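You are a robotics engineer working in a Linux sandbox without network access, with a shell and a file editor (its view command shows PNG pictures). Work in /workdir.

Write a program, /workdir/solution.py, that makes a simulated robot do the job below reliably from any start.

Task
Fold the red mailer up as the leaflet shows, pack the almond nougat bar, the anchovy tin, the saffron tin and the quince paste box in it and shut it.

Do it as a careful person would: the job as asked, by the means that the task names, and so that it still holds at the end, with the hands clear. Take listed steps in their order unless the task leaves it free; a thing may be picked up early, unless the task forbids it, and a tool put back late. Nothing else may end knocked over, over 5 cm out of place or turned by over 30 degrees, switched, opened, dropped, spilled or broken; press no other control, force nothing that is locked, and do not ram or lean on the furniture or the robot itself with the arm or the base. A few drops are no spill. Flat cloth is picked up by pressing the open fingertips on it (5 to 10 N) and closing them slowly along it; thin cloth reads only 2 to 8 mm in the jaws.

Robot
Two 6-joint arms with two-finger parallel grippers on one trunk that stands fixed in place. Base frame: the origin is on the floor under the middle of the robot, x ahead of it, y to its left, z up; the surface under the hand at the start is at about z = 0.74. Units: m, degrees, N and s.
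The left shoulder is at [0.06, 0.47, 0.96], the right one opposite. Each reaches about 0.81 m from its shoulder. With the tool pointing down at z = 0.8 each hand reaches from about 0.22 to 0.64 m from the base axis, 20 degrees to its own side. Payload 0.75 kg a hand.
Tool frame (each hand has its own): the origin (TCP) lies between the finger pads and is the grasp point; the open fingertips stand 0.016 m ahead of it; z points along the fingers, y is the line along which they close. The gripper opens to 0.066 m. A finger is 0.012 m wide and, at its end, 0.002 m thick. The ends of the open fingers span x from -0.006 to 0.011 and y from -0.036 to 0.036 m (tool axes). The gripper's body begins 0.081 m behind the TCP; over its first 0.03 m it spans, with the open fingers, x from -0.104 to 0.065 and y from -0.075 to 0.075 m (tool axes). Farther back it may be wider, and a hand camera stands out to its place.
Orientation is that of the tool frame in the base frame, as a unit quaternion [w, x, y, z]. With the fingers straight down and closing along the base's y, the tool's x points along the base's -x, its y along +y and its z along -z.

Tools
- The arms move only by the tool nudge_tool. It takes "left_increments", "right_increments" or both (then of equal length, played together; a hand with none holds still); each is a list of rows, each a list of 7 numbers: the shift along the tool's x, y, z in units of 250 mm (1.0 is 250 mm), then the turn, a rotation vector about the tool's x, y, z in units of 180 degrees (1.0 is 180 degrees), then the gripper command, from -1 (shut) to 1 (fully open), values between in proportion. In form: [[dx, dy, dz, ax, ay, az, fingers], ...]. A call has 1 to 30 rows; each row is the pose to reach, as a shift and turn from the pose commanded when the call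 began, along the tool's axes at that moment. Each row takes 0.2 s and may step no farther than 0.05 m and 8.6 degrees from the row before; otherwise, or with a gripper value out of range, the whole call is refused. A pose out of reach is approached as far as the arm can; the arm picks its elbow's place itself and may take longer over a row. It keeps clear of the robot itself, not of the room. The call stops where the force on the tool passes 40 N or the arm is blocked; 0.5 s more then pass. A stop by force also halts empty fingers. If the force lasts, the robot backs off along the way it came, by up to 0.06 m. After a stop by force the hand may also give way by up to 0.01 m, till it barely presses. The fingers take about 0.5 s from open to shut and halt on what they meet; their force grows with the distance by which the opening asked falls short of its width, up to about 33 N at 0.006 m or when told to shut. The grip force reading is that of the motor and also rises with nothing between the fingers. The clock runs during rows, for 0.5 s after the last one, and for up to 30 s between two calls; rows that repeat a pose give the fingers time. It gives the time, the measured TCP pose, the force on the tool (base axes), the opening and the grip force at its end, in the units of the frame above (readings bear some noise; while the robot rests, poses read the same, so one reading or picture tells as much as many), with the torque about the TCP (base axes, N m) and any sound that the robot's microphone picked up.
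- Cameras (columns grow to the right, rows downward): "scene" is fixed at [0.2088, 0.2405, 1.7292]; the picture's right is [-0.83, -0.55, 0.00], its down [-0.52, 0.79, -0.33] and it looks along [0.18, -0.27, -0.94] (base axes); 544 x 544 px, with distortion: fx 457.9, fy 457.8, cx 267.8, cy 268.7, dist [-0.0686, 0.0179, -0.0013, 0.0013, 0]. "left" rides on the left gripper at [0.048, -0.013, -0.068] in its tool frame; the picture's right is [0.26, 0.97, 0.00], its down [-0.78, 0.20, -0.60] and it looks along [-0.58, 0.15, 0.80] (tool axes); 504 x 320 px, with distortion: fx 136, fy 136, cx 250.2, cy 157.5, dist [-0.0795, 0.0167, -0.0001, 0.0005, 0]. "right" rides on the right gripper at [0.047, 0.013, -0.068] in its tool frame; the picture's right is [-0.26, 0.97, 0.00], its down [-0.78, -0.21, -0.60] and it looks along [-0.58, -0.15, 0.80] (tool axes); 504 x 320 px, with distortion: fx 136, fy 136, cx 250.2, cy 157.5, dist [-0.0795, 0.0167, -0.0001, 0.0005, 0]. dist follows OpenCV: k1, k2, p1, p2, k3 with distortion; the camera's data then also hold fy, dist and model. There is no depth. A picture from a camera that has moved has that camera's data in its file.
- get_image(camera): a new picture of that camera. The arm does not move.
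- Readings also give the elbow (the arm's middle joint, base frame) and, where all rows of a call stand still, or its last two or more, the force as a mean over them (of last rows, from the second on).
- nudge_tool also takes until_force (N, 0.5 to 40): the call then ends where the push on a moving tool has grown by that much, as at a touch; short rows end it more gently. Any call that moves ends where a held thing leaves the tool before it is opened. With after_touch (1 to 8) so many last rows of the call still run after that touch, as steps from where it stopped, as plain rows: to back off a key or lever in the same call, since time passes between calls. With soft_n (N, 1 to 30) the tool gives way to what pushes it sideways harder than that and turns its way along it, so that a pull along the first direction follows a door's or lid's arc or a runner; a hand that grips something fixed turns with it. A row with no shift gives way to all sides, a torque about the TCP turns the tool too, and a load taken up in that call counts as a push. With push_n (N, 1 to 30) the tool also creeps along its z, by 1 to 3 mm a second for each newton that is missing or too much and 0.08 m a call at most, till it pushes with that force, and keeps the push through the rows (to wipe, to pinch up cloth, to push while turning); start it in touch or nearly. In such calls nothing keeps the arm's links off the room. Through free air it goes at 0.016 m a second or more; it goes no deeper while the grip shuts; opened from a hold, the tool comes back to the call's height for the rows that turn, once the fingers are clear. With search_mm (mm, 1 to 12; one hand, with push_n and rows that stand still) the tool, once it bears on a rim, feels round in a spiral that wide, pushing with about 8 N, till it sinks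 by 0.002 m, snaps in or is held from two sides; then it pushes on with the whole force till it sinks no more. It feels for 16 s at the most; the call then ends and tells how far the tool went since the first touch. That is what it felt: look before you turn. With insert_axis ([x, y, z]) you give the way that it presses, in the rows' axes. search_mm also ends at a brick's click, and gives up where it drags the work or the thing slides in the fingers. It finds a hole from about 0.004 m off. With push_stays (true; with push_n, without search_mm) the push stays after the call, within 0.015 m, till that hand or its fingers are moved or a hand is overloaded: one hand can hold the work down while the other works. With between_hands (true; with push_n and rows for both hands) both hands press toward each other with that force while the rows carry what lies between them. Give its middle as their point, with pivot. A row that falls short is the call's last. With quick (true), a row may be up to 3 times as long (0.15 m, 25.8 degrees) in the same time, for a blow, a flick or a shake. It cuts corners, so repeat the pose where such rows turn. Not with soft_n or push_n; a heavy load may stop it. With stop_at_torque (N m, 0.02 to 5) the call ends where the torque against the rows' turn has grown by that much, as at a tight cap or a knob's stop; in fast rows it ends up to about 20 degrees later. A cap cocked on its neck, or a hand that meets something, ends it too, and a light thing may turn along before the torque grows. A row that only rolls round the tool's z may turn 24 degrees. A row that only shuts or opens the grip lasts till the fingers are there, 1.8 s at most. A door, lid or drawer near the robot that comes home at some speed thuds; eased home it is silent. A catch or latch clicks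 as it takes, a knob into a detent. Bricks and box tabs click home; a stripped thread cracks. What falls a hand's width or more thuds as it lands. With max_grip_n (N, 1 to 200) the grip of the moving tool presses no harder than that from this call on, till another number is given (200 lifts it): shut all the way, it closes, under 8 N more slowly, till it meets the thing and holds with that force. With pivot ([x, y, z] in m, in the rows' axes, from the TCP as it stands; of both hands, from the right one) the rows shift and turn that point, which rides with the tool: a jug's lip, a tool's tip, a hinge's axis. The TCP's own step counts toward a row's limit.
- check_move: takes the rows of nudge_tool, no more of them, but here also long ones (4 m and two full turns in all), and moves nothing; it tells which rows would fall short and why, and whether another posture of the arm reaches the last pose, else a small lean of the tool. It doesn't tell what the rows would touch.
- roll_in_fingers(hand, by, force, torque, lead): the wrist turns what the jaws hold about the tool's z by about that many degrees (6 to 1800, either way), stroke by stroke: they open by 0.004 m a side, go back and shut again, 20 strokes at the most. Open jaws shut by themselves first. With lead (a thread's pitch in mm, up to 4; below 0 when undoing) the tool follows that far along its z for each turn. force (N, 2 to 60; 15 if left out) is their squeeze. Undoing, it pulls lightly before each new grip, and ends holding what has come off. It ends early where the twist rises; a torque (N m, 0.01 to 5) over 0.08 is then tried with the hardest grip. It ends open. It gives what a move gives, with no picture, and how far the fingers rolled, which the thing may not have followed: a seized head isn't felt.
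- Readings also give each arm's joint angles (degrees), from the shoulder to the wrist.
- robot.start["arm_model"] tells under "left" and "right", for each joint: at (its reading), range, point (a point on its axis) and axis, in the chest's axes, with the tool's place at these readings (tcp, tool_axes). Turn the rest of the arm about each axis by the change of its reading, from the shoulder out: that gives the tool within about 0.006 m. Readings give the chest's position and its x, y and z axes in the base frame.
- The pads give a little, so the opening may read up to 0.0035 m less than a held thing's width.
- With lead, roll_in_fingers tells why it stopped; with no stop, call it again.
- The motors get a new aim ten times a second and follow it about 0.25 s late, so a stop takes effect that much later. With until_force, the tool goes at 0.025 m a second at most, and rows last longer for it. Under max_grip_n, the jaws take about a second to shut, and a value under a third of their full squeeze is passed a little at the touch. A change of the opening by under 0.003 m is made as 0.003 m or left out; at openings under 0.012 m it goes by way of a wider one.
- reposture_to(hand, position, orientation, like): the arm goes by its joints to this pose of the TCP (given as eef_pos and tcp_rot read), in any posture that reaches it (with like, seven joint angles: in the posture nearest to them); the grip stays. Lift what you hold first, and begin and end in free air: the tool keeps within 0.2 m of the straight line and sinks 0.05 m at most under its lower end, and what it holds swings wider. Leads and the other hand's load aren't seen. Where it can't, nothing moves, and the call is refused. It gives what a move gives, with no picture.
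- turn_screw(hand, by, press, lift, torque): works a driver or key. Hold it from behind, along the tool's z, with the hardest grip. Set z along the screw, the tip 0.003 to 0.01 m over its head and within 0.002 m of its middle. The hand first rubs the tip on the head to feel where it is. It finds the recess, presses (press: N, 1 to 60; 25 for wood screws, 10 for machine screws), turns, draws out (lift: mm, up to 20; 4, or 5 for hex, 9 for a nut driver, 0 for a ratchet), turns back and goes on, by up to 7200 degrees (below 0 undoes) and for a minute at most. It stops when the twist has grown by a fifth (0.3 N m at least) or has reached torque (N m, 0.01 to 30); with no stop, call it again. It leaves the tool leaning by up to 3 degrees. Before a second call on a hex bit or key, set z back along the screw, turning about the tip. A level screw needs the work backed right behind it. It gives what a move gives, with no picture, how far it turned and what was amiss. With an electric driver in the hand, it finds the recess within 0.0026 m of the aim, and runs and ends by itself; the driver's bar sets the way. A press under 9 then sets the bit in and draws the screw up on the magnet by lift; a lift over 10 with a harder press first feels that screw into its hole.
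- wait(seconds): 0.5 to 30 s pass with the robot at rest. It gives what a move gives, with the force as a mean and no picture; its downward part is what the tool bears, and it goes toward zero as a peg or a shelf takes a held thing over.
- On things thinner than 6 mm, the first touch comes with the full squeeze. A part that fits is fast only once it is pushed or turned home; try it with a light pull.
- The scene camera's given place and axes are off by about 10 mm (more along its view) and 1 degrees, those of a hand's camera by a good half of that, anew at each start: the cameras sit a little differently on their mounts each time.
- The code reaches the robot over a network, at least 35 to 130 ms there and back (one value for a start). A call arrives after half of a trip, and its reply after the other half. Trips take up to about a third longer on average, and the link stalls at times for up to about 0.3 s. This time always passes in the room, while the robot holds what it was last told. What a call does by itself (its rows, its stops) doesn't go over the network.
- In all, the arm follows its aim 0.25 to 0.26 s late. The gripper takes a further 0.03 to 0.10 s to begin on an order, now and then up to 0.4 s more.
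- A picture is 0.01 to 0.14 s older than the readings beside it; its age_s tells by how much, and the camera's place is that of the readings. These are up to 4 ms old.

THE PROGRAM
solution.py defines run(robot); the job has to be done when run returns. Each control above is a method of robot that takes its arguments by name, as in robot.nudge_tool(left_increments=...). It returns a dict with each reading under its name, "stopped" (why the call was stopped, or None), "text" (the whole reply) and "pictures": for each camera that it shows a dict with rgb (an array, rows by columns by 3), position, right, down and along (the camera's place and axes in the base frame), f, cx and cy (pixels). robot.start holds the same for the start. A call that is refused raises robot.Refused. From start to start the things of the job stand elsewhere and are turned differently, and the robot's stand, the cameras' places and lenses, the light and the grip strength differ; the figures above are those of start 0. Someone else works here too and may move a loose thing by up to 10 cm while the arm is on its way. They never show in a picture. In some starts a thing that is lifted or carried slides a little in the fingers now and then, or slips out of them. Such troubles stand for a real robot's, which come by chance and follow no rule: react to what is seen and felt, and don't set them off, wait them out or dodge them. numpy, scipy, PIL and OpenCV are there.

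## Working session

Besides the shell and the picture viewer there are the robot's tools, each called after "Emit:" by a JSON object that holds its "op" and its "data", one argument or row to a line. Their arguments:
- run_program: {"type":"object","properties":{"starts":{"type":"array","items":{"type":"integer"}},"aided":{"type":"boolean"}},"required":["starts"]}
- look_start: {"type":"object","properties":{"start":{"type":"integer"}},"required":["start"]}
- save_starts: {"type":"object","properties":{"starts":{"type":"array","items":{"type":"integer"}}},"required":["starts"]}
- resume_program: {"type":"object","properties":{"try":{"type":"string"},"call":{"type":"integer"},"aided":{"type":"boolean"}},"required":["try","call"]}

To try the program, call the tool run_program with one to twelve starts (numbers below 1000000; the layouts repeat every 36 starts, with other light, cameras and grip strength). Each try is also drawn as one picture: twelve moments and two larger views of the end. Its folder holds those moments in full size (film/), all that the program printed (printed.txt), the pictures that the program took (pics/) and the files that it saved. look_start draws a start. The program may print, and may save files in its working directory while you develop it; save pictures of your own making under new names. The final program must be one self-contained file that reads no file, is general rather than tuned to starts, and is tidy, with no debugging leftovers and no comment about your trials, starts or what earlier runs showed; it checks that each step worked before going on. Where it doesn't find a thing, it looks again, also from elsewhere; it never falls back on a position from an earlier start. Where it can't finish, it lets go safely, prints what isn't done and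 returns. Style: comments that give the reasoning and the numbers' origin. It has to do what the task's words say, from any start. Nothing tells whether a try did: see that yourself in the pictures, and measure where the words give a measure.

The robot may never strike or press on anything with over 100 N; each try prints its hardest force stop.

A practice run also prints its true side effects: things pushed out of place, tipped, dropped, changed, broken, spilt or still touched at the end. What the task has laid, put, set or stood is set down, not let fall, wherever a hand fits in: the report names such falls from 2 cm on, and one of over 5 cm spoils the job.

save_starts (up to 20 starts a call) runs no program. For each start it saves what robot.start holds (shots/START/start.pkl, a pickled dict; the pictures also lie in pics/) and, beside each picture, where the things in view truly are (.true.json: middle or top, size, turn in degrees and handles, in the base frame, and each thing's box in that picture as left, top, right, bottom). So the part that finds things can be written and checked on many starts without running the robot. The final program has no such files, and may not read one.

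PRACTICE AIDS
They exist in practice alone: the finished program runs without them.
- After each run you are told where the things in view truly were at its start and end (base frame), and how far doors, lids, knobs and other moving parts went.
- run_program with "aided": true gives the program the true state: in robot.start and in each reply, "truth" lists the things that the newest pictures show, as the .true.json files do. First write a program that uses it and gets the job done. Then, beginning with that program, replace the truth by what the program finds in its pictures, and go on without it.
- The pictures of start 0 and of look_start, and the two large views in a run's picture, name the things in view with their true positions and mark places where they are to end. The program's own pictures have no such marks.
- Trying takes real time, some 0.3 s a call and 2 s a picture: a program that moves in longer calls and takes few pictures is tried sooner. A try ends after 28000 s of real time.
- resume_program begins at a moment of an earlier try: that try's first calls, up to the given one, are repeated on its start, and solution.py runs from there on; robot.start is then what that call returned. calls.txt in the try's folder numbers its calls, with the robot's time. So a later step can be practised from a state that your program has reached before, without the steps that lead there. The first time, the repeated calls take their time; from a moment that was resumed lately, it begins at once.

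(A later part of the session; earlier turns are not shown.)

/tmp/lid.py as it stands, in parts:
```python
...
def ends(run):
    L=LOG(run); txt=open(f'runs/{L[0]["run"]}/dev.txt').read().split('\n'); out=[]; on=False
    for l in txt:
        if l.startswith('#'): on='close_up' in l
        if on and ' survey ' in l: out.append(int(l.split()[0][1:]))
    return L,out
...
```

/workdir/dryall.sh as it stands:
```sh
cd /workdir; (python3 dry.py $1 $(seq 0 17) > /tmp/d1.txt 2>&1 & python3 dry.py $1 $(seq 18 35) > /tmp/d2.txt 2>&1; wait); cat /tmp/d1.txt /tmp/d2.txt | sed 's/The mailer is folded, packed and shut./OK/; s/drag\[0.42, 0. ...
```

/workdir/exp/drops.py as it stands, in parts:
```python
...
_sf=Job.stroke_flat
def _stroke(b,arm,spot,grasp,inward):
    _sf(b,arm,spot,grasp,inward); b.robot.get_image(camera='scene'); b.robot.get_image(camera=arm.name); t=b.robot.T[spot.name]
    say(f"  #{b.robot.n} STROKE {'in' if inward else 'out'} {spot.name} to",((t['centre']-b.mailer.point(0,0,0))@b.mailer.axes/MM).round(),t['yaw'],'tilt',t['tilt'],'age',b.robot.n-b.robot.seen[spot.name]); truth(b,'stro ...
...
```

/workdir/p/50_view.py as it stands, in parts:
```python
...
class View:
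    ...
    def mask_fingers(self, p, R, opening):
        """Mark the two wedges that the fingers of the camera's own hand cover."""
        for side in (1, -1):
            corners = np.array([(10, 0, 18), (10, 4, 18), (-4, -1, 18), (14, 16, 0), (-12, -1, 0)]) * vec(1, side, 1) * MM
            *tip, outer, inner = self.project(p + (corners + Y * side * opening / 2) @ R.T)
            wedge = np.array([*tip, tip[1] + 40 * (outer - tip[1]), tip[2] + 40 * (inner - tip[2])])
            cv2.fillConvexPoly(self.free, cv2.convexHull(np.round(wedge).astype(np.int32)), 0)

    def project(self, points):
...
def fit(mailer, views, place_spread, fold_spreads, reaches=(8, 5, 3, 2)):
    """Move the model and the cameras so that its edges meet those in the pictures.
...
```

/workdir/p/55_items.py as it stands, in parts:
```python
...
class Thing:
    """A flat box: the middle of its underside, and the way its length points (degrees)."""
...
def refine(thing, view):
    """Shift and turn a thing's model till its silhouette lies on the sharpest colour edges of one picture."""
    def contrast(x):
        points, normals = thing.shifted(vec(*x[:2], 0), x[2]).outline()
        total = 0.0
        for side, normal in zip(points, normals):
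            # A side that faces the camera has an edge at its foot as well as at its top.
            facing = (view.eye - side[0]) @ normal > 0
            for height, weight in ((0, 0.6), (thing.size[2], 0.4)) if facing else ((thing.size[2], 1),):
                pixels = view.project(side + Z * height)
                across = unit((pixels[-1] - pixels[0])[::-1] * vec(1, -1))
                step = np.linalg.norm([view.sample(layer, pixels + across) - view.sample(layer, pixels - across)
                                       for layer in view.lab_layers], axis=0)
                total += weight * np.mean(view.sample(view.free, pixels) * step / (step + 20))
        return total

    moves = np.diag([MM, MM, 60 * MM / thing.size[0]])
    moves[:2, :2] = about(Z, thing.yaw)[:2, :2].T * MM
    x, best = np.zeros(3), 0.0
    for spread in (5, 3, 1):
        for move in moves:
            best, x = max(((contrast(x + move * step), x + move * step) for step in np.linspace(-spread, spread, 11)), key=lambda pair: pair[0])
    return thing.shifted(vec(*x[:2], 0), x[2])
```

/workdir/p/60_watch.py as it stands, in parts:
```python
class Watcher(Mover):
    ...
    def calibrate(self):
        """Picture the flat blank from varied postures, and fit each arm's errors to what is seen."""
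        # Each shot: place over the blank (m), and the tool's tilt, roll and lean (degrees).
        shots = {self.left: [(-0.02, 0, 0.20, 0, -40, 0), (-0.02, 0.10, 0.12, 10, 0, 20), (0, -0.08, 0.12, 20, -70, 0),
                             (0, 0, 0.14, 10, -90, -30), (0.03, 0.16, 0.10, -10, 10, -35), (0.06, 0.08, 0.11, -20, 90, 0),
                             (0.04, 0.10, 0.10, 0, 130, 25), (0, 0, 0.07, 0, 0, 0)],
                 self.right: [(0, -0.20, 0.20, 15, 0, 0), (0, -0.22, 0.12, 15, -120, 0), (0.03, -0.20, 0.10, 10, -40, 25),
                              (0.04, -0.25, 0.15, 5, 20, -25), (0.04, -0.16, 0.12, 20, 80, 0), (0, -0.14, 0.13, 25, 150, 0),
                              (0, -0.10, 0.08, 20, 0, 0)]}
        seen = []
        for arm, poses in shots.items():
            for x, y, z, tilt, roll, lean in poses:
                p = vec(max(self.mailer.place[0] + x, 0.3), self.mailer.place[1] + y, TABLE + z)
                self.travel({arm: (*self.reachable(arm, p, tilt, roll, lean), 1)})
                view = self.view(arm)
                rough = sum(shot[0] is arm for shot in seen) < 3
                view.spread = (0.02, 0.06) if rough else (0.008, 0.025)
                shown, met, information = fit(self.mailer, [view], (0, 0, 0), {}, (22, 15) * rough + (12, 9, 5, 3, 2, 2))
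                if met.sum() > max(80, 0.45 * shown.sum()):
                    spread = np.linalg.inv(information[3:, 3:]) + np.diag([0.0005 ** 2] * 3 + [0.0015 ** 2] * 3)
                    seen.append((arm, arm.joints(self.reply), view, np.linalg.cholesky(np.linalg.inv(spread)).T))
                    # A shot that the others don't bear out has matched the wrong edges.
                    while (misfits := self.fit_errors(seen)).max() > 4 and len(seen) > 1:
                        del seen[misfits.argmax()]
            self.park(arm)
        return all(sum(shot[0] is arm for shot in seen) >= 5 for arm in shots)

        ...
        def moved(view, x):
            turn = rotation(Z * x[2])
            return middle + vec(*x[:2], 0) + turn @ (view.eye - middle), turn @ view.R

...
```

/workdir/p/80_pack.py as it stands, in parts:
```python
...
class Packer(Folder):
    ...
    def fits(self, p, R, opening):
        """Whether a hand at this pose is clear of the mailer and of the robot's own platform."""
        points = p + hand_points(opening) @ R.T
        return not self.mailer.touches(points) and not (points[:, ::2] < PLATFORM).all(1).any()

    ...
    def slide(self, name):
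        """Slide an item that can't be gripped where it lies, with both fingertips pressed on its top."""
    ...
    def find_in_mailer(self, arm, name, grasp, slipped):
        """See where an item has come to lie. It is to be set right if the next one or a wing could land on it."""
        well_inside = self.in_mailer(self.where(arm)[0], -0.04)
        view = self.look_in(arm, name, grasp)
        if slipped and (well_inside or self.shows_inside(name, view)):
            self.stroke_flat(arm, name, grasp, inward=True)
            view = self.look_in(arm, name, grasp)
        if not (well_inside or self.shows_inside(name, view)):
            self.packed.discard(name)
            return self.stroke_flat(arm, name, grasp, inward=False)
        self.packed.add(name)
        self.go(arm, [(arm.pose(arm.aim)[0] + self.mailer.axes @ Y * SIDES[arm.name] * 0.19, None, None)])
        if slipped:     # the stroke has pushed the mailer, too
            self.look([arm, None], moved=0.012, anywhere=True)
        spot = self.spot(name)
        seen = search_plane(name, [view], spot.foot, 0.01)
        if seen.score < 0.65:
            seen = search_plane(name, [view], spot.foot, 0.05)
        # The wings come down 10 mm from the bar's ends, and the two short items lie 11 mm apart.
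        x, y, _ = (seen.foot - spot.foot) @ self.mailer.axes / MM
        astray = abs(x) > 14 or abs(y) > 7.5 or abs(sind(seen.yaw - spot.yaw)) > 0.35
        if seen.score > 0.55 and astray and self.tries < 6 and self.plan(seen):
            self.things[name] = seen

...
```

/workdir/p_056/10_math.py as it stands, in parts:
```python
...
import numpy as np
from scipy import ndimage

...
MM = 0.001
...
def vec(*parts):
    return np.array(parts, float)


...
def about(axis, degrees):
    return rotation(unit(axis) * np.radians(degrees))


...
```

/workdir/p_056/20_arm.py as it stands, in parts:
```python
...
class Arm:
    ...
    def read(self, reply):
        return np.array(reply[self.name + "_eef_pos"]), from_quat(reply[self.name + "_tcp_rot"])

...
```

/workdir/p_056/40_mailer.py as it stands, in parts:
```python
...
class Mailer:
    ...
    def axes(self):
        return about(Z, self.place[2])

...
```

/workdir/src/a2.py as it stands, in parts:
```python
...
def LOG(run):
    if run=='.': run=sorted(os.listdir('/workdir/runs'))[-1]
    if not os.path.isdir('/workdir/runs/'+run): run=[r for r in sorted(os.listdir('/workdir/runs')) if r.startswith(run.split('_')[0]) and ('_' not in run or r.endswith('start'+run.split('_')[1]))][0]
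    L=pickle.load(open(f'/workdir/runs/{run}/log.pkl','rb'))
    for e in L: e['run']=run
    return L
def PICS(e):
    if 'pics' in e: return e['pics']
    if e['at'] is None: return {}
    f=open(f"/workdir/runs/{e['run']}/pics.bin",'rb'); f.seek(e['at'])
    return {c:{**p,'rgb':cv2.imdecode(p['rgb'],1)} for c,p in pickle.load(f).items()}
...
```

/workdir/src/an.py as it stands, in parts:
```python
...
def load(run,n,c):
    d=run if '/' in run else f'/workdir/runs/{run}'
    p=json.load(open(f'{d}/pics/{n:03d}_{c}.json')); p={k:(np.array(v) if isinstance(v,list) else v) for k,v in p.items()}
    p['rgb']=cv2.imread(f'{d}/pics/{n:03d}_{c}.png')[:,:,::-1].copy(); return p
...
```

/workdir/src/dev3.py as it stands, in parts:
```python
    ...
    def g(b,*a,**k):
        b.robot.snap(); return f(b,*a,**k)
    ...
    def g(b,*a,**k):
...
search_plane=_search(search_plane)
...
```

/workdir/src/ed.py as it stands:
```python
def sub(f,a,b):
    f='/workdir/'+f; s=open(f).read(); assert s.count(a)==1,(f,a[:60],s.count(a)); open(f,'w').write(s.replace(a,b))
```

View /workdir/v/a.png

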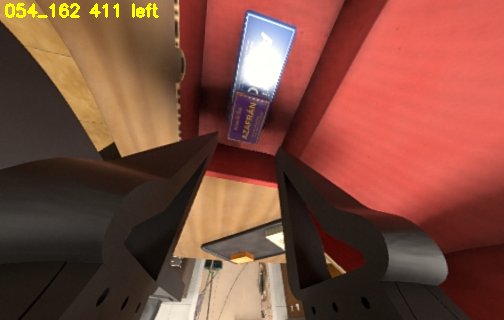

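```bash
cd /workdir && python3 - <<'E'
exec(open('/workdir/src/ed.py').read())
f='p/80_pack.py'
sub(f,'''        seen = search_plane(name, [view], spot.foot, 0.01)
        if seen.score < 0.65:
            seen = search_plane(name, [view], spot.foot, 0.05)
''','''        near, far = (search_plane(name, [view], spot.foot, half) for half in (0.01, 0.05))
        seen = far if far.score > near.score + 0.17 else near      # glare on the item below can pass for it
''')
sub('exp/drops.py','''def _stroke(b,arm,spot,grasp,inward):
    _sf(b,arm,spot,grasp,inward);''','''def _stroke(b,arm,name,grasp,inward):
    spot=b.spot(name); _sf(b,arm,name,grasp,inward);''')
E
sed -n 80,120p dry.py; awk 'length>120 {print FILENAME":"FNR": "$0}' p/*.py | cut -c3- | wc -l
```

```text
        b.lost=False; _c(b,arm,thing,grasp,goal)
        if goal!=b.spot: return
        k=SL[f.n,thing.name]=SL.get((f.n,thing.name),0)+1
        if k<3:
            b.go(arm,[(arm.pose(arm.aim)[0]+b.mailer.axes@S.Y*(-.09-S.MM*b.stack[thing.name][0]),None,None)]); b.lost=k; raise S.Failed('slip')
    S.Job.carry=carry; S.Job.holds=lambda b,a,t:not(getattr(b,'lost',0) and sys._getframe(1).f_code.co_name=='pack'); S.Job.shows_inside=lambda b,n,v:b.lost==2
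os.chdir('/tmp')
for n in args:
    f=Fake(int(n)); m=f.T['red mailer']; f.extra=[]
    S.Job.settle_in=lambda b:(setattr(f,'b',b),setattr(b,"mailer",S.Mailer(*m["centre"][:2],m["yaw"]+90)),b.park(b.left,b.right))
    print('start',n,m['centre'][:2],m['yaw']+90,end=' '); S.run(f); print('   t',round(f.t),'calls',f.calls,'pics',f.pics,*f.extra)
65
```

```bash
cd /workdir && export OMP_NUM_THREADS=1 && bash dryall.sh "" 60 | sort | awk '{print $1, ($0 ~ /OK/ ? "OK" : $0)}' | tr '\n' ' '; python3 dry.py -s 3 6 18 | cut -c1-200; cat > src/expo.py <<'E'
exec(open('/workdir/src/a2.py').read())
def stats(pics):
    out=[]
    for c in('left','right','scene'):
        rgb=pics[c]['rgb'].astype(np.float32); g=rgb.mean(-1); m=(g>70)&(g<250)
        noise=np.median(np.abs(g-cv2.GaussianBlur(g,(0,0),1))[(g>25)&(g<200)])
        e=np.abs(cv2.Laplacian(cv2.GaussianBlur(g,(0,0),0.7),cv2.CV_32F)); e2=np.abs(cv2.Laplacian(cv2.GaussianBlur(g,(0,0),2),cv2.CV_32F))
        out+=[g.mean(),(rgb[...,0]>250).mean()*100,np.log(rgb[m][:,0].mean()/rgb[m][:,2].mean()),np.log(rgb[m][:,1].mean()**2/rgb[m][:,0].mean()/rgb[m][:,2].mean()),noise,np.percentile(e,99.5)/np.percentile(e2,99.5)]
    return np.array(out)
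E
cat > /tmp/a.py <<'E'
exec(open('/workdir/src/expo.py').read())
R={}
for r in sorted(os.listdir('runs')):
    if r[:3]<'044' or not os.path.exists(f'runs/{r}/log.pkl'): continue
    L=LOG(r)
    if L[0]['kind']!='start' or L[0]['r'].get('time',9)>1: continue
    R[r]=stats(PICS(L[0]))
A=np.array(list(R.values())); print(np.percentile(A,[0,10,50,90,100],axis=0))
for r in('056_start236','055_start184','055_start186','056_start249','056_start235'): print(r,R[r])
pickle.dump(R,open('/tmp/expo.pkl','wb'))
E
python3 /tmp/a.py
```

```text
  0 OK 1 OK 10 OK 11 OK 12 OK 13 OK 14 OK 15 OK 16 OK 17 OK 18 OK 19 OK 2 OK 20 OK 21 OK 22 OK 23 OK 24 OK 25 OK 26 OK 27 OK 28 OK 29 OK 3 OK 30 OK 31 OK 32 OK 33 OK 34 OK 35 OK 4 OK 5 OK 6 OK 7 OK 8 OK 9 OK start 3 [0.293, 0.052] 10.0 The mailer is folded, packed and shut.
   t 1002 calls 401 pics 122 drag[0.4, 0.1, -181.0] drag[0.35, 0.06, -5.0] alm:r4/76 alm:r4/76 anc:r4/76 anc:r4/76 saf:r0/-14 saf:r0/-14 qui:r12/-14 qui:r12/-14
start 6 [0.29, 0.251] 10.0 The mailer is folded, packed and shut.
   t 1189 calls 500 pics 140 drag[0.4, 0.18, -181.0] drag[0.35, 0.15, -5.0] drag[0.36, 0.31, -5.0] alm:l0/-62 alm:l0/-62 anc:r20/-62 anc:l0/0 anc:r20/-62 anc:l0/0 saf:r20/28 saf:l0/0 saf:r20/28 saf:l0
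start 18 [0.303, 0.322] 2.0 The mailer is folded, packed and shut.
   t 1186 calls 500 pics 140 drag[0.4, 0.2, -181.0] drag[0.35, 0.16, -5.0] drag[0.36, 0.33, -5.0] anc:r28/49 anc:l0/0 anc:r28/49 anc:l0/0 saf:r28/-41 saf:l0/0 saf:r28/-41 saf:l0/0 qui:r28/-41 qui:l0/0
[[ 82.27   0.     0.37  -0.18   0.59   2.72  77.63   0.     0.2   -0.14   0.59   2.89  83.33   0.     0.18  -0.11   0.51   4.1 ]
 [ 91.92   0.     0.44  -0.12   0.64   3.33  88.66   0.     0.38  -0.09   0.69   3.14  96.39   0.01   0.25  -0.08   0.61   4.43]
 [106.19   1.89   0.52  -0.04   0.89   4.05 102.35   3.27   0.47  -0.05   0.93   3.99 109.02   0.12   0.37  -0.02   0.99   5.21]
 [123.19  13.4    0.63   0.03   1.36   4.87 115.89  13.56   0.55   0.     1.38   4.83 126.98   3.31   0.48   0.02   1.37   6.07]
 [135.36  27.89   0.7    0.1    1.5    5.28 134.4   25.96   0.64   0.08   1.6    5.38 145.08  11.19   0.63   0.06   1.54   6.48]]
056_start236 [123.14  27.89   0.5    0.1    0.77   3.9  126.99  25.96   0.47   0.08   0.98   3.08 126.34   0.3    0.4   -0.     1.22   4.69]
055_start184 [130.53  16.89   0.48  -0.06   0.82   3.94 119.77   2.77   0.42  -0.04   0.84   4.25 132.29   1.82   0.23  -0.01   0.84   5.7 ]
055_start186 [125.2    2.29   0.51   0.     0.65   3.84 114.54  10.11   0.48  -0.07   0.77   2.92 125.14   0.23   0.29  -0.01   0.9    4.1 ]
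056_start249 [103.68   1.52   0.7   -0.08   1.47   4.41  99.32   6.18   0.53  -0.02   0.7    3.    99.9    0.12   0.49   0.01   1.16   5.94]
056_start235 [110.09   2.51   0.54  -0.03   1.19   3.38 108.88   3.38   0.53  -0.01   1.36   3.72 100.6    0.95   0.47  -0.03   0.58   4.49]
```

Emit:
{"op": "save_starts", "data": {
  "starts": [1000,1001,1002,1003,1004,1005,1006,1007,1008,1009,1010,1011,1012,1013,1014,1015,1016,1017,1018,1019]
}}

```text
shots/1000: start.pkl, pics/000_scene.true.json, pics/000_right.true.json, pics/000_left.true.json
shots/1001: start.pkl, pics/000_scene.true.json, pics/000_right.true.json, pics/000_left.true.json
shots/1002: start.pkl, pics/000_scene.true.json, pics/000_right.true.json, pics/000_left.true.json
shots/1003: start.pkl, pics/000_scene.true.json, pics/000_right.true.json, pics/000_left.true.json
shots/1004: start.pkl, pics/000_scene.true.json, pics/000_right.true.json, pics/000_left.true.json
shots/1005: start.pkl, pics/000_scene.true.json, pics/000_right.true.json, pics/000_left.true.json
shots/1006: start.pkl, pics/000_scene.true.json, pics/000_right.true.json, pics/000_left.true.json
shots/1007: start.pkl, pics/000_scene.true.json, pics/000_right.true.json, pics/000_left.true.json
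shots/1008: start.pkl, pics/000_scene.true.json, pics/000_right.true.json, pics/000_left.true.json
shots/1009: start.pkl, pics/000_scene.true.json, pics/000_right.true.json, pics/000_left.true.json
shots/1010: start.pkl, pics/000_scene.true.json, pics/000_right.true.json, pics/000_left.true.json
shots/1011: start.pkl, pics/000_scene.true.json, pics/000_right.true.json, pics/000_left.true.json
shots/1012: start.pkl, pics/000_scene.true.json, pics/000_right.true.json, pics/000_left.true.json
shots/1013: start.pkl, pics/000_scene.true.json, pics/000_right.true.json, pics/000_left.true.json
shots/1014: start.pkl, pics/000_scene.true.json, pics/000_right.true.json, pics/000_left.true.json
shots/1015: start.pkl, pics/000_scene.true.json, pics/000_right.true.json, pics/000_left.true.json
shots/1016: start.pkl, pics/000_scene.true.json, pics/000_right.true.json, pics/000_left.true.json
shots/1017: start.pkl, pics/000_scene.true.json, pics/000_right.true.json, pics/000_left.true.json
shots/1018: start.pkl, pics/000_scene.true.json, pics/000_right.true.json, pics/000_left.true.json
shots/1019: start.pkl, pics/000_scene.true.json, pics/000_right.true.json, pics/000_left.true.json
```

```bash
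cd /workdir && export OMP_NUM_THREADS=1 && ls shots | wc -l && diff -rq p p_056; cat > /tmp/a.py <<'E'
exec(open('/workdir/src/expo.py').read())
R={int(n):stats(pickle.load(open(f'shots/{n}/start.pkl','rb'))['pictures']) for n in os.listdir('shots') if int(n)>=1000}
ns=np.array(list(R)); A=np.array(list(R.values())); print(len(ns)); print(np.percentile(A,[0,50,100],axis=0))
for i,nm in enumerate(('mean','clip','warm','green','noise','sharp')):
    for c,cam in enumerate(('L','R','S')):
        o=np.argsort(A[:,6*c+i]); print(nm,cam,'low',[(int(ns[j]),round(float(A[j,6*c+i]),2)) for j in o[:2]] if nm not in('clip','noise') else '','high',[(int(ns[j]),round(float(A[j,6*c+i]),2)) for j in o[::-1][:2]] if nm!='sharp' else '')
E
python3 /tmp/a.py | head -4
```

```text
56
Files p/50_view.py and p_056/50_view.py differ
Files p/55_items.py and p_056/55_items.py differ
Files p/60_watch.py and p_056/60_watch.py differ
Files p/70_fold.py and p_056/70_fold.py differ
Files p/80_pack.py and p_056/80_pack.py differ
Files p/90_job.py and p_056/90_job.py differ
20
[[ 74.     0.     0.38  -0.15   0.51   2.75  72.54   0.     0.3   -0.13   0.63   3.02  94.52   0.     0.21  -0.09   0.57   4.35]
 [108.11   0.9    0.53  -0.04   0.8    3.81  98.34   0.96   0.45  -0.06   0.94   4.42 105.08   0.18   0.36  -0.02   0.82   5.29]
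 [123.09  17.66   0.7    0.     1.28   4.68 123.02  23.54   0.55   0.04   1.55   5.41 130.54   7.69   0.53   0.06   1.42   6.26]]
```

Emit:
{"op": "save_starts", "data": {
  "starts": [1020,1021,1022,1023,1024,1025,1026,1027,1028,1029,1030,1031,1032,1033,1034,1035,1036,1037,1038,1039]
}}

```text
shots/1020: start.pkl, pics/000_scene.true.json, pics/000_right.true.json, pics/000_left.true.json
shots/1021: start.pkl, pics/000_scene.true.json, pics/000_right.true.json, pics/000_left.true.json
shots/1022: start.pkl, pics/000_scene.true.json, pics/000_right.true.json, pics/000_left.true.json
shots/1023: start.pkl, pics/000_scene.true.json, pics/000_right.true.json, pics/000_left.true.json
shots/1024: start.pkl, pics/000_scene.true.json, pics/000_right.true.json, pics/000_left.true.json
shots/1025: start.pkl, pics/000_scene.true.json, pics/000_right.true.json, pics/000_left.true.json
shots/1026: start.pkl, pics/000_scene.true.json, pics/000_right.true.json, pics/000_left.true.json
shots/1027: start.pkl, pics/000_scene.true.json, pics/000_right.true.json, pics/000_left.true.json
shots/1028: start.pkl, pics/000_scene.true.json, pics/000_right.true.json, pics/000_left.true.json
shots/1029: start.pkl, pics/000_scene.true.json, pics/000_right.true.json, pics/000_left.true.json
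shots/1030: start.pkl, pics/000_scene.true.json, pics/000_right.true.json, pics/000_left.true.json
shots/1031: start.pkl, pics/000_scene.true.json, pics/000_right.true.json, pics/000_left.true.json
shots/1032: start.pkl, pics/000_scene.true.json, pics/000_right.true.json, pics/000_left.true.json
shots/1033: start.pkl, pics/000_scene.true.json, pics/000_right.true.json, pics/000_left.true.json
shots/1034: start.pkl, pics/000_scene.true.json, pics/000_right.true.json, pics/000_left.true.json
shots/1035: start.pkl, pics/000_scene.true.json, pics/000_right.true.json, pics/000_left.true.json
shots/1036: start.pkl, pics/000_scene.true.json, pics/000_right.true.json, pics/000_left.true.json
shots/1037: start.pkl, pics/000_scene.true.json, pics/000_right.true.json, pics/000_left.true.json
shots/1038: start.pkl, pics/000_scene.true.json, pics/000_right.true.json, pics/000_left.true.json
shots/1039: start.pkl, pics/000_scene.true.json, pics/000_right.true.json, pics/000_left.true.json
```

```bash
cd /workdir && awk 'length>120 {print FILENAME":"FNR": "$0}' p/*.py | cut -c3- | head -70
```

```text
20_arm.py:93:         links = ((points[1] + points[2]) / 2, 7.8, 1), ((points[2] + points[4]) / 2, 10.8, 2), (p - 0.12 * R[:, 2], 9.8, 5)
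20_arm.py:94:         load = np.array([sum(-weight * np.cross(axes[i], middle - points[i])[2] for middle, weight, last in links if i <= last)
20_arm.py:128:         """Whether a pose leaves shoulder and wrist some travel and the elbow bent: stretched out, the force reads far too high."""
30_move.py:25:         """Play way points (position, orientation, fingers; None keeps) in rows of `step` m and `turn` degrees at most."""
30_move.py:72:         count = 1 + int(max((np.abs(q - arm.aim) / np.radians(vec(5, 5, 6, 7, 7, 7.5))).max() for arm, (q, _) in ends.items()))
50_view.py:39:             corners = np.array([(10, 0, 18), (10, 4, 18), (-4, -1, 18), (14, 16, 0), (-12, -1, 0)]) * vec(1, side, 1) * MM
50_view.py:64:         return ndimage.map_coordinates(np.asarray(image, np.float32), [pixels[..., 1], pixels[..., 0]], order=1, mode="nearest")
50_view.py:105:         slide = lambda image: np.lib.stride_tricks.sliding_window_view(self.sample(image, line(4.5 + reach)), 37, axis=1)
50_view.py:111:         cost = ((slide(self.red) - profile[:, None]) ** 2).mean(-1) + stepped[:, None] * ((seen / gain[..., None] - shade) ** 2).mean(-1)
50_view.py:117:         off = offsets[best] + (0.125 * (before - after) / np.maximum(before - 2 * least + after, 1e-6)).clip(-0.25, 0.25)
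50_view.py:193:         shown, met, _ = fit(self.mailer, views, (0.004, 0.004, 2), {name: max(3, spread / 2) for name, spread in folds.items()},
50_view.py:211:     found.place = max((mailer.place + vec(x, y, yaw) for x in shifts for y in shifts for yaw in range(-60, 61, 15)), key=covered)
55_items.py:82:         steps = [np.sqrt(np.abs(xx * c * c + 2 * xy * c * s + yy * s * s)) - np.sqrt(np.abs(xx * s * s - 2 * xy * c * s + yy * c * c))
55_items.py:85:         turned = lambda image: cv2.warpAffine(image, back, (2 * wide + 1,) * 2, flags=cv2.INTER_LINEAR | cv2.WARP_INVERSE_MAP)
55_items.py:89:         four = np.array([np.roll(ends, length, 1), np.roll(ends, -length, 1), np.roll(sides, width, 0), np.roll(sides, -width, 0)])
55_items.py:94:             best = Thing(name, middle + about(Z, yaw) @ vec(column - wide, row - wide, 0) * cell, yaw, float(score[row, column]))
55_items.py:119:             best, x = max(((contrast(x + move * step), x + move * step) for step in np.linspace(-spread, spread, 11)), key=lambda pair: pair[0])
60_watch.py:48:             score = cv2.filter2D(votes, -1, shape * 2 - cv2.dilate(shape, np.ones((9, 9))), borderType=cv2.BORDER_CONSTANT)
60_watch.py:57:                              (0, 0, 0.14, 10, -90, -30), (0.03, 0.16, 0.10, -10, 10, -35), (0.06, 0.08, 0.11, -20, 90, 0),
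60_watch.py:59:                  self.right: [(0, -0.20, 0.20, 15, 0, 0), (0, -0.22, 0.12, 15, -120, 0), (0.03, -0.20, 0.10, 10, -40, 25),
60_watch.py:60:                               (0.04, -0.25, 0.15, 5, 20, -25), (0.04, -0.16, 0.12, 20, 80, 0), (0, -0.14, 0.13, 25, 150, 0),
60_watch.py:70:                 shown, met, information = fit(self.mailer, [view], (0, 0, 0), {}, (22, 15) * rough + (12, 9, 5, 3, 2, 2))
60_watch.py:81:         """Fit the arms' errors and the blank's place to the camera poses found. Returns each shot's misfit (about 1 at best)."""
60_watch.py:84:         spreads = np.r_[0.02, 0.02, 0.05, np.tile(np.repeat([0.02, 0.04, 0.002, 0.005, 0.008, 0.012], [3, 3, 3, 2, 3, 3]), 2)]
60_watch.py:127:                 # The scene camera's pose is fitted to its pictures from before and after: they agree unless the blank has moved.
60_watch.py:156:             if any(name == "lid" or fits[0].support[name] < 0.6 for state in self.outcomes for name in state if "rim" not in name):
70_fold.py:78:         self.go(arm, [(p + Z * 0.001, R, None), (*arm.pressing(p, R, force * Z / 2), None), (*arm.pressing(p, R, force), None)],
70_fold.py:96:             pose = lambda: self.at(spot, tool_frame(-Y * s * sind(tilt) - Z * cosd(tilt), X * s * roll), TIP + X * 0.003 * roll)[:2]
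70_fold.py:138:         over = lambda: vec(*pose(self.mailer.place)[0][:2], TABLE + 0.146) - self.mailer.axes @ X * (0.002 if wall else 0.01)
70_fold.py:187:         self.go(arm, [pushing(radius * (1 - cosd(a)), table + radius * sind(a), force * (way * cosd(a) - Z * sind(a) / 2))
70_fold.py:219:         self.go(arm, [(arm.pose(arm.aim)[0] + out * 0.05 + Z * (0.1 if arm.pose(arm.aim)[0][2] < TABLE + 0.12 else 0), None, None)], hold=0)
70_fold.py:255:             p, R = self.mailer.copy(**{wall: rest + give * lean}).on_panel(wall, (k * height, y + s * out, inside), grip)
70_fold.py:262:             return at(out, inside, max(inside, radius * (angle < 91)) + gap, force * vec(0, -s * sind(angle), max(0, cosd(angle))), lean)
70_fold.py:272:         # From here on the other finger backs the wall. A wing is pinched flatter: short of square, it would land on the rim.
70_fold.py:282:         """Way point for a side flap: the outer (1) or inner (-1) fingertip is at y and z (mm), with the fingers tilted inward.
70_fold.py:316:         """Break in the flap's creases: stand its outer wall up, then curl it along its rim, so that it will clear the ears."""
70_fold.py:332:         self.go(arm, over((143, 14, 0, 18), (136, 32, 8, 26), (122, 52, 8, 46), (106, 80, 8, 66), (106, 125, 8, 66), (140, 145, 8, 66)),
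70_fold.py:337:         """Push the curled flap over the ears with one fingertip while the other backs its outer wall, and pinch its tabs home."""
70_fold.py:357:         way = (28, 56, 16), (38, 58, 16), (50, 64, 16), (62, 75, 14), (74, 86, 12), (84, 94, 10), (90, 105, 10), (90, 120, 12), (90, 135, 14)
70_fold.py:358:         self.go(arm, [at(a, max(b, curl + 5), depth) for a, b, depth in way if a >= min(90, outer + 4)], step=0.01, hold=0)
70_fold.py:362:             self.go(arm, [at(90, 148, 17), at(90, 157, 18), at(90, 165, 19), at(90, 173, 20), at(90, 180, 21), at(90, 180, 21, squeeze=10)],
70_fold.py:372:         self.go(arm, [(None, None, -0.2), (p - R[:, 2] * 0.07, R, 0.3), self.at_flap(side, 1, 220, 140, 15, 44, 1)], step=0.02)
70_fold.py:376:         """A side is locked if it stands upright and its tabs have clicked. With no click it is pinched twice more first."""
70_fold.py:399:         self.go(arm, [at(*start, 0.3, 30, 90)] + [at(*start, fingers) for fingers in (0.3, -0.1, -0.4, -0.7, -1)], step=0.02, hold=2)
70_fold.py:404:         self.go(arm, [at(-75, 120), at(-60, 100), at(-47, 82), at(-47, 82, -0.6), at(-47, 82, -0.2), at(-47, 82, -0.2, 70),
70_fold.py:411:         Halfway the other fingertip meets the lid, so that the two pushes all but cancel; it then presses the lid home."""
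70_fold.py:416:             R = self.mailer.axes @ about(X, np.interp(lid, (-50, 20), (-28, 0))) @ tool_frame(X * sind(tilt) - Z * cosd(tilt), X)
70_fold.py:423:             force = vec(np.interp(lid, (-45, 0, 40, 70), (-1.5, -0.5, 1.5, 2.5)), 0, np.interp(lid, (-45, 0), (-2, -4.5)))
70_fold.py:436:         self.go(arm, [steer(lid + 2, tuck + 6), steer(lid + 10, max(95, tuck + 8)), *onward((-15, 100), (0, 102), (12, 102))], step=0.008)
70_fold.py:439:         self.go(arm, onward((28, 102), (42, 106), (50, 109), (58, 111)) + [steer(lid, 112) for lid in (63, 68, 73)], step=0.008)
70_fold.py:440:         self.go(arm, [on_lid(74, 22, 54, 5), on_lid(76, 14, 66, 5), on_lid(83, 6, 66, 6), on_lid(90, -3, 66, 7)], step=0.004)
80_pack.py:17:         return np.stack(np.meshgrid(*[np.linspace(a, b, 2 + int((b - a) / 7)) for a, b in ranges]), -1).reshape(-1, 3) * MM
80_pack.py:19:     parts = [block((-27, 27), (-78, 78), (-100, -73)), block((25, 67), (-27, 27), (-95, -64)), block((-106, -55), (-27, 27), (-135, -79))]
80_pack.py:75:         """The thing with its foot at the height of what it lies on; one that has fallen may be propped up at one end."""
80_pack.py:138:         tips = thing.foot + about(Z, thing.yaw + 90) @ X * np.outer([1, -1], thing.size[1] / 2 + vec(0.004, 0.01)).reshape(-1, 1)
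80_pack.py:207:         self.go(arm, [(*arm.pressing(*self.over(place, grasp)[:2], unit(shift) * 2 - Z * 6.5), None) for place in places], step=0.008)
80_pack.py:227:         """Whether the item's colour covers a third of its own area in the mailer; the others' labels make up to a quarter."""
80_pack.py:228:         pixels = view.project(np.array([self.mailer.point(x, y, 20) for x in range(-48, 49, 3) for y in range(-87, 88, 3)]))
80_pack.py:312:                     and not any(self.mailer.touches(place.outline()[0].reshape(-1, 3) * vec(1, 1, 0) + Z * (TABLE + height), 0.015)
90_job.py:31:                         all(np.linalg.norm(item.foot - mailer.point(x, -87, 0)) > 0.1 for x in range(60, 151, 30) for item in items)):
90_job.py:37:         """There, if the right hand reaches the floor from there. Otherwise, with room for an item between it and the tray."""
90_job.py:48:             pivot = vec(0.41, self.clear_of_tray(0.17, 0.235) if len(self.locked) < 2 else self.clear_of_tray(0.15, 0.14))
90_job.py:74:         self.bring_to(self.lid_place(), (0.011, 0.012, 5)) if panel == "left wing" else self.bring_to(self.working_place(side))
90_job.py:153:                      lambda: self.withdraw(self.left), lambda: self.withdraw(self.right), lambda: self.park(self.right)):
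90_job.py:180:             if not (self.attempt(what, move) or any(self.attempt("finding the mailer", self.recover) for _ in range(3))):
```

```bash
cd /workdir && rm -rf p_pre && cp -r p p_pre && python3 - <<'E'
exec(open('/workdir/src/ed.py').read())
f='p/20_arm.py'
sub(f,'''        links = ((points[1] + points[2]) / 2, 7.8, 1), ((points[2] + points[4]) / 2, 10.8, 2), (p - 0.12 * R[:, 2], 9.8, 5)
        load = np.array([sum(-weight * np.cross(axes[i], middle - points[i])[2] for middle, weight, last in links if i <= last)
                         for i in range(6)])
''','''        # Upper arm, forearm and hand: the middle of each, its weight (N), and the last joint that bears it.
        links = (((points[1] + points[2]) / 2, 7.8, 1), ((points[2] + points[4]) / 2, 10.8, 2),
                 (p - 0.12 * R[:, 2], 9.8, 5))
        load = np.array([sum(-weight * np.cross(axes[i], middle - points[i])[2]
                             for middle, weight, last in links if i <= last) for i in range(6)])
''')
sub(f,'''        """Whether a pose leaves shoulder and wrist some travel and the elbow bent: stretched out, the force reads far too high."""
''','''        """Whether a pose leaves shoulder and wrist some travel, and the elbow bent.

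        With the arm stretched out, the force reads far too high."""
''')
f='p/30_move.py'
sub(f,'''        """Play way points (position, orientation, fingers; None keeps) in rows of `step` m and `turn` degrees at most."""
''','''        """Play way points (position, orientation, fingers; None keeps what was).

        A row is `step` m and `turn` degrees at most; the last one is repeated `hold` times."""
''')
sub(f,'''        count = 1 + int(max((np.abs(q - arm.aim) / np.radians(vec(5, 5, 6, 7, 7, 7.5))).max() for arm, (q, _) in ends.items()))
''','''        per_row = np.radians(vec(5, 5, 6, 7, 7, 7.5))
        count = 1 + int(max((np.abs(q - arm.aim) / per_row).max() for arm, (q, _) in ends.items()))
''')
f='p/50_view.py'
sub(f,'''        for side in (1, -1):
            corners = np.array([(10, 0, 18), (10, 4, 18), (-4, -1, 18), (14, 16, 0), (-12, -1, 0)]) * vec(1, side, 1) * MM
            *tip, outer, inner = self.project(p + (corners + Y * side * opening / 2) @ R.T)
''','''        corners = np.array([(10, 0, 18), (10, 4, 18), (-4, -1, 18), (14, 16, 0), (-12, -1, 0)]) * MM + Y * opening / 2
        for side in (1, -1):
            *tip, outer, inner = self.project(p + corners * vec(1, side, 1) @ R.T)
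''')
sub(f,'''        return ndimage.map_coordinates(np.asarray(image, np.float32), [pixels[..., 1], pixels[..., 0]], order=1, mode="nearest")
''','''        rows_and_columns = [pixels[..., 1], pixels[..., 0]]
        return ndimage.map_coordinates(np.asarray(image, np.float32), rows_and_columns, order=1, mode="nearest")
''')
sub(f,'''np.lib.stride_tricks.sliding_window_view(self.sample''','''sliding_window_view(self.sample''')
sub('p/00_head.py','''from scipy import''','''from numpy.lib.stride_tricks import sliding_window_view
from scipy import''') if 'from scipy import' in open('p/00_head.py').read() else sub('p/10_math.py','''from scipy import''','''from numpy.lib.stride_tricks import sliding_window_view
from scipy import''')
sub(f,'''        cost = ((slide(self.red) - profile[:, None]) ** 2).mean(-1) + stepped[:, None] * ((seen / gain[..., None] - shade) ** 2).mean(-1)
''','''        cost = ((slide(self.red) - profile[:, None]) ** 2).mean(-1)
        cost += stepped[:, None] * ((seen / gain[..., None] - shade) ** 2).mean(-1)
''')
sub(f,'''        off = offsets[best] + (0.125 * (before - after) / np.maximum(before - 2 * least + after, 1e-6)).clip(-0.25, 0.25)
''','''        bend = np.maximum(before - 2 * least + after, 1e-6)
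        off = offsets[best] + (0.125 * (before - after) / bend).clip(-0.25, 0.25)
''')
sub(f,'''        shown, met, _ = fit(self.mailer, views, (0.004, 0.004, 2), {name: max(3, spread / 2) for name, spread in folds.items()},
                            (9, 6, 4, 2, 2))
''','''        narrower = {name: max(3, spread / 2) for name, spread in folds.items()}
        shown, met, _ = fit(self.mailer, views, (0.004, 0.004, 2), narrower, (9, 6, 4, 2, 2))
''')
sub(f,'''    found.place = max((mailer.place + vec(x, y, yaw) for x in shifts for y in shifts for yaw in range(-60, 61, 15)), key=covered)
''','''    places = (mailer.place + vec(x, y, yaw) for x in shifts for y in shifts for yaw in range(-60, 61, 15))
    found.place = max(places, key=covered)
''')
f='p/55_items.py'
sub(f,'''        steps = [np.sqrt(np.abs(xx * c * c + 2 * xy * c * s + yy * s * s)) - np.sqrt(np.abs(xx * s * s - 2 * xy * c * s + yy * c * c))
                 for xx, xy, yy in tensors]
''','''        # How much more the colour changes along this heading than across it.
        steps = [np.sqrt(np.abs(xx * c * c + 2 * xy * c * s + yy * s * s))
                 - np.sqrt(np.abs(xx * s * s - 2 * xy * c * s + yy * c * c)) for xx, xy, yy in tensors]
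''')
sub(f,'''(2 * wide + 1,) * 2, flags=cv2.INTER_LINEAR | cv2.WARP_INVERSE_MAP)''','''(2 * wide + 1,) * 2,
                                              flags=cv2.INTER_LINEAR | cv2.WARP_INVERSE_MAP)''')
sub(f,'''np.roll(ends, -length, 1), np.roll(sides, width, 0)''','''np.roll(ends, -length, 1),
                         np.roll(sides, width, 0)''')
sub(f,'''            best = Thing(name, middle + about(Z, yaw) @ vec(column - wide, row - wide, 0) * cell, yaw, float(score[row, column]))
''','''            foot = middle + about(Z, yaw) @ vec(column - wide, row - wide, 0) * cell
            best = Thing(name, foot, yaw, float(score[row, column]))
''')
sub(f,'''    x, best = np.zeros(3), 0.0
''','''    x = np.zeros(3)
''')
sub(f,'''            best, x = max(((contrast(x + move * step), x + move * step) for step in np.linspace(-spread, spread, 11)), key=lambda pair: pair[0])
''','''            x = max((x + move * step for step in np.linspace(-spread, spread, 11)), key=contrast)
''')
f='p/60_watch.py'
sub(f,'''            score = cv2.filter2D(votes, -1, shape * 2 - cv2.dilate(shape, np.ones((9, 9))), borderType=cv2.BORDER_CONSTANT)
''','''            with_margin = shape * 2 - cv2.dilate(shape, np.ones((9, 9)))    # red just outside it counts against
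            score = cv2.filter2D(votes, -1, with_margin, borderType=cv2.BORDER_CONSTANT)
''')
s=open(f).read(); a=s.index('        shots = {self.left'); b=s.index('        seen = []\n')
open(f,'w').write(s[:a]+'''        shots = {
            self.left: [(-0.02, 0, 0.20, 0, -40, 0), (-0.02, 0.10, 0.12, 10, 0, 20), (0, -0.08, 0.12, 20, -70, 0),
                        (0, 0, 0.14, 10, -90, -30), (0.03, 0.16, 0.10, -10, 10, -35), (0.06, 0.08, 0.11, -20, 90, 0),
                        (0.04, 0.10, 0.10, 0, 130, 25), (0, 0, 0.07, 0, 0, 0)],
            self.right: [(0, -0.20, 0.20, 15, 0, 0), (0, -0.22, 0.12, 15, -120, 0), (0.03, -0.20, 0.10, 10, -40, 25),
                         (0.04, -0.25, 0.15, 5, 20, -25), (0.04, -0.16, 0.12, 20, 80, 0), (0, -0.14, 0.13, 25, 150, 0),
                         (0, -0.10, 0.08, 20, 0, 0)]}
'''+s[b:])
sub(f,'''                shown, met, information = fit(self.mailer, [view], (0, 0, 0), {}, (22, 15) * rough + (12, 9, 5, 3, 2, 2))
''','''                reaches = (22, 15) * rough + (12, 9, 5, 3, 2, 2)
                shown, met, information = fit(self.mailer, [view], (0, 0, 0), {}, reaches)
''')
sub(f,'''to the camera poses found. Returns each shot's misfit (about 1 at best)."""''','''to the camera poses found.

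        Returns each shot's misfit, which is about 1 for a good one."""''')
sub(f,'''        spreads = np.r_[0.02, 0.02, 0.05, np.tile(np.repeat([0.02, 0.04, 0.002, 0.005, 0.008, 0.012], [3, 3, 3, 2, 3, 3]), 2)]
''','''        of_arm = np.repeat([0.02, 0.04, 0.002, 0.005, 0.008, 0.012], [3, 3, 3, 2, 3, 3])
        spreads = np.r_[0.02, 0.02, 0.05, of_arm, of_arm]
''')
sub(f,'''                # The scene camera's pose is fitted to its pictures from before and after: they agree unless the blank has moved.
''','''                # The scene camera's pose is fitted to its pictures from before and after.
                # The two agree unless the blank has moved.
''')
sub(f,'''            if any(name == "lid" or fits[0].support[name] < 0.6 for state in self.outcomes for name in state if "rim" not in name):
''','''            panels = {name for state in self.outcomes for name in state if "rim" not in name}
            if any(name == "lid" or fits[0].support[name] < 0.6 for name in panels):
''')
E
awk 'length>120' p/*.py | wc -l
```

```text
39
```

```bash
cd /workdir && wc -l p/*.py && awk 'length>120 {print FILENAME":"FNR": "$0}' p/*.py
```

```text
     8 p/00_head.py
    69 p/10_math.py
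   140 p/20_arm.py
   135 p/30_move.py
   158 p/40_mailer.py
   216 p/50_view.py
   124 p/55_items.py
   178 p/60_watch.py
   444 p/70_fold.py
   334 p/80_pack.py
   198 p/90_job.py
  2004 total
p/70_fold.py:78:         self.go(arm, [(p + Z * 0.001, R, None), (*arm.pressing(p, R, force * Z / 2), None), (*arm.pressing(p, R, force), None)],
p/70_fold.py:96:             pose = lambda: self.at(spot, tool_frame(-Y * s * sind(tilt) - Z * cosd(tilt), X * s * roll), TIP + X * 0.003 * roll)[:2]
p/70_fold.py:138:         over = lambda: vec(*pose(self.mailer.place)[0][:2], TABLE + 0.146) - self.mailer.axes @ X * (0.002 if wall else 0.01)
p/70_fold.py:187:         self.go(arm, [pushing(radius * (1 - cosd(a)), table + radius * sind(a), force * (way * cosd(a) - Z * sind(a) / 2))
p/70_fold.py:219:         self.go(arm, [(arm.pose(arm.aim)[0] + out * 0.05 + Z * (0.1 if arm.pose(arm.aim)[0][2] < TABLE + 0.12 else 0), None, None)], hold=0)
p/70_fold.py:255:             p, R = self.mailer.copy(**{wall: rest + give * lean}).on_panel(wall, (k * height, y + s * out, inside), grip)
p/70_fold.py:262:             return at(out, inside, max(inside, radius * (angle < 91)) + gap, force * vec(0, -s * sind(angle), max(0, cosd(angle))), lean)
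p/70_fold.py:272:         # From here on the other finger backs the wall. A wing is pinched flatter: short of square, it would land on the rim.
p/70_fold.py:282:         """Way point for a side flap: the outer (1) or inner (-1) fingertip is at y and z (mm), with the fingers tilted inward.
p/70_fold.py:316:         """Break in the flap's creases: stand its outer wall up, then curl it along its rim, so that it will clear the ears."""
p/70_fold.py:332:         self.go(arm, over((143, 14, 0, 18), (136, 32, 8, 26), (122, 52, 8, 46), (106, 80, 8, 66), (106, 125, 8, 66), (140, 145, 8, 66)),
p/70_fold.py:337:         """Push the curled flap over the ears with one fingertip while the other backs its outer wall, and pinch its tabs home."""
p/70_fold.py:357:         way = (28, 56, 16), (38, 58, 16), (50, 64, 16), (62, 75, 14), (74, 86, 12), (84, 94, 10), (90, 105, 10), (90, 120, 12), (90, 135, 14)
p/70_fold.py:358:         self.go(arm, [at(a, max(b, curl + 5), depth) for a, b, depth in way if a >= min(90, outer + 4)], step=0.01, hold=0)
p/70_fold.py:362:             self.go(arm, [at(90, 148, 17), at(90, 157, 18), at(90, 165, 19), at(90, 173, 20), at(90, 180, 21), at(90, 180, 21, squeeze=10)],
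p/70_fold.py:372:         self.go(arm, [(None, None, -0.2), (p - R[:, 2] * 0.07, R, 0.3), self.at_flap(side, 1, 220, 140, 15, 44, 1)], step=0.02)
p/70_fold.py:376:         """A side is locked if it stands upright and its tabs have clicked. With no click it is pinched twice more first."""
p/70_fold.py:399:         self.go(arm, [at(*start, 0.3, 30, 90)] + [at(*start, fingers) for fingers in (0.3, -0.1, -0.4, -0.7, -1)], step=0.02, hold=2)
p/70_fold.py:404:         self.go(arm, [at(-75, 120), at(-60, 100), at(-47, 82), at(-47, 82, -0.6), at(-47, 82, -0.2), at(-47, 82, -0.2, 70),
p/70_fold.py:411:         Halfway the other fingertip meets the lid, so that the two pushes all but cancel; it then presses the lid home."""
p/70_fold.py:416:             R = self.mailer.axes @ about(X, np.interp(lid, (-50, 20), (-28, 0))) @ tool_frame(X * sind(tilt) - Z * cosd(tilt), X)
p/70_fold.py:423:             force = vec(np.interp(lid, (-45, 0, 40, 70), (-1.5, -0.5, 1.5, 2.5)), 0, np.interp(lid, (-45, 0), (-2, -4.5)))
p/70_fold.py:436:         self.go(arm, [steer(lid + 2, tuck + 6), steer(lid + 10, max(95, tuck + 8)), *onward((-15, 100), (0, 102), (12, 102))], step=0.008)
p/70_fold.py:439:         self.go(arm, onward((28, 102), (42, 106), (50, 109), (58, 111)) + [steer(lid, 112) for lid in (63, 68, 73)], step=0.008)
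p/70_fold.py:440:         self.go(arm, [on_lid(74, 22, 54, 5), on_lid(76, 14, 66, 5), on_lid(83, 6, 66, 6), on_lid(90, -3, 66, 7)], step=0.004)
p/80_pack.py:17:         return np.stack(np.meshgrid(*[np.linspace(a, b, 2 + int((b - a) / 7)) for a, b in ranges]), -1).reshape(-1, 3) * MM
p/80_pack.py:19:     parts = [block((-27, 27), (-78, 78), (-100, -73)), block((25, 67), (-27, 27), (-95, -64)), block((-106, -55), (-27, 27), (-135, -79))]
p/80_pack.py:75:         """The thing with its foot at the height of what it lies on; one that has fallen may be propped up at one end."""
p/80_pack.py:138:         tips = thing.foot + about(Z, thing.yaw + 90) @ X * np.outer([1, -1], thing.size[1] / 2 + vec(0.004, 0.01)).reshape(-1, 1)
p/80_pack.py:207:         self.go(arm, [(*arm.pressing(*self.over(place, grasp)[:2], unit(shift) * 2 - Z * 6.5), None) for place in places], step=0.008)
p/80_pack.py:227:         """Whether the item's colour covers a third of its own area in the mailer; the others' labels make up to a quarter."""
p/80_pack.py:228:         pixels = view.project(np.array([self.mailer.point(x, y, 20) for x in range(-48, 49, 3) for y in range(-87, 88, 3)]))
p/80_pack.py:312:                     and not any(self.mailer.touches(place.outline()[0].reshape(-1, 3) * vec(1, 1, 0) + Z * (TABLE + height), 0.015)
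p/90_job.py:31:                         all(np.linalg.norm(item.foot - mailer.point(x, -87, 0)) > 0.1 for x in range(60, 151, 30) for item in items)):
p/90_job.py:37:         """There, if the right hand reaches the floor from there. Otherwise, with room for an item between it and the tray."""
p/90_job.py:48:             pivot = vec(0.41, self.clear_of_tray(0.17, 0.235) if len(self.locked) < 2 else self.clear_of_tray(0.15, 0.14))
p/90_job.py:74:         self.bring_to(self.lid_place(), (0.011, 0.012, 5)) if panel == "left wing" else self.bring_to(self.working_place(side))
p/90_job.py:153:                      lambda: self.withdraw(self.left), lambda: self.withdraw(self.right), lambda: self.park(self.right)):
p/90_job.py:180:             if not (self.attempt(what, move) or any(self.attempt("finding the mailer", self.recover) for _ in range(3))):
```

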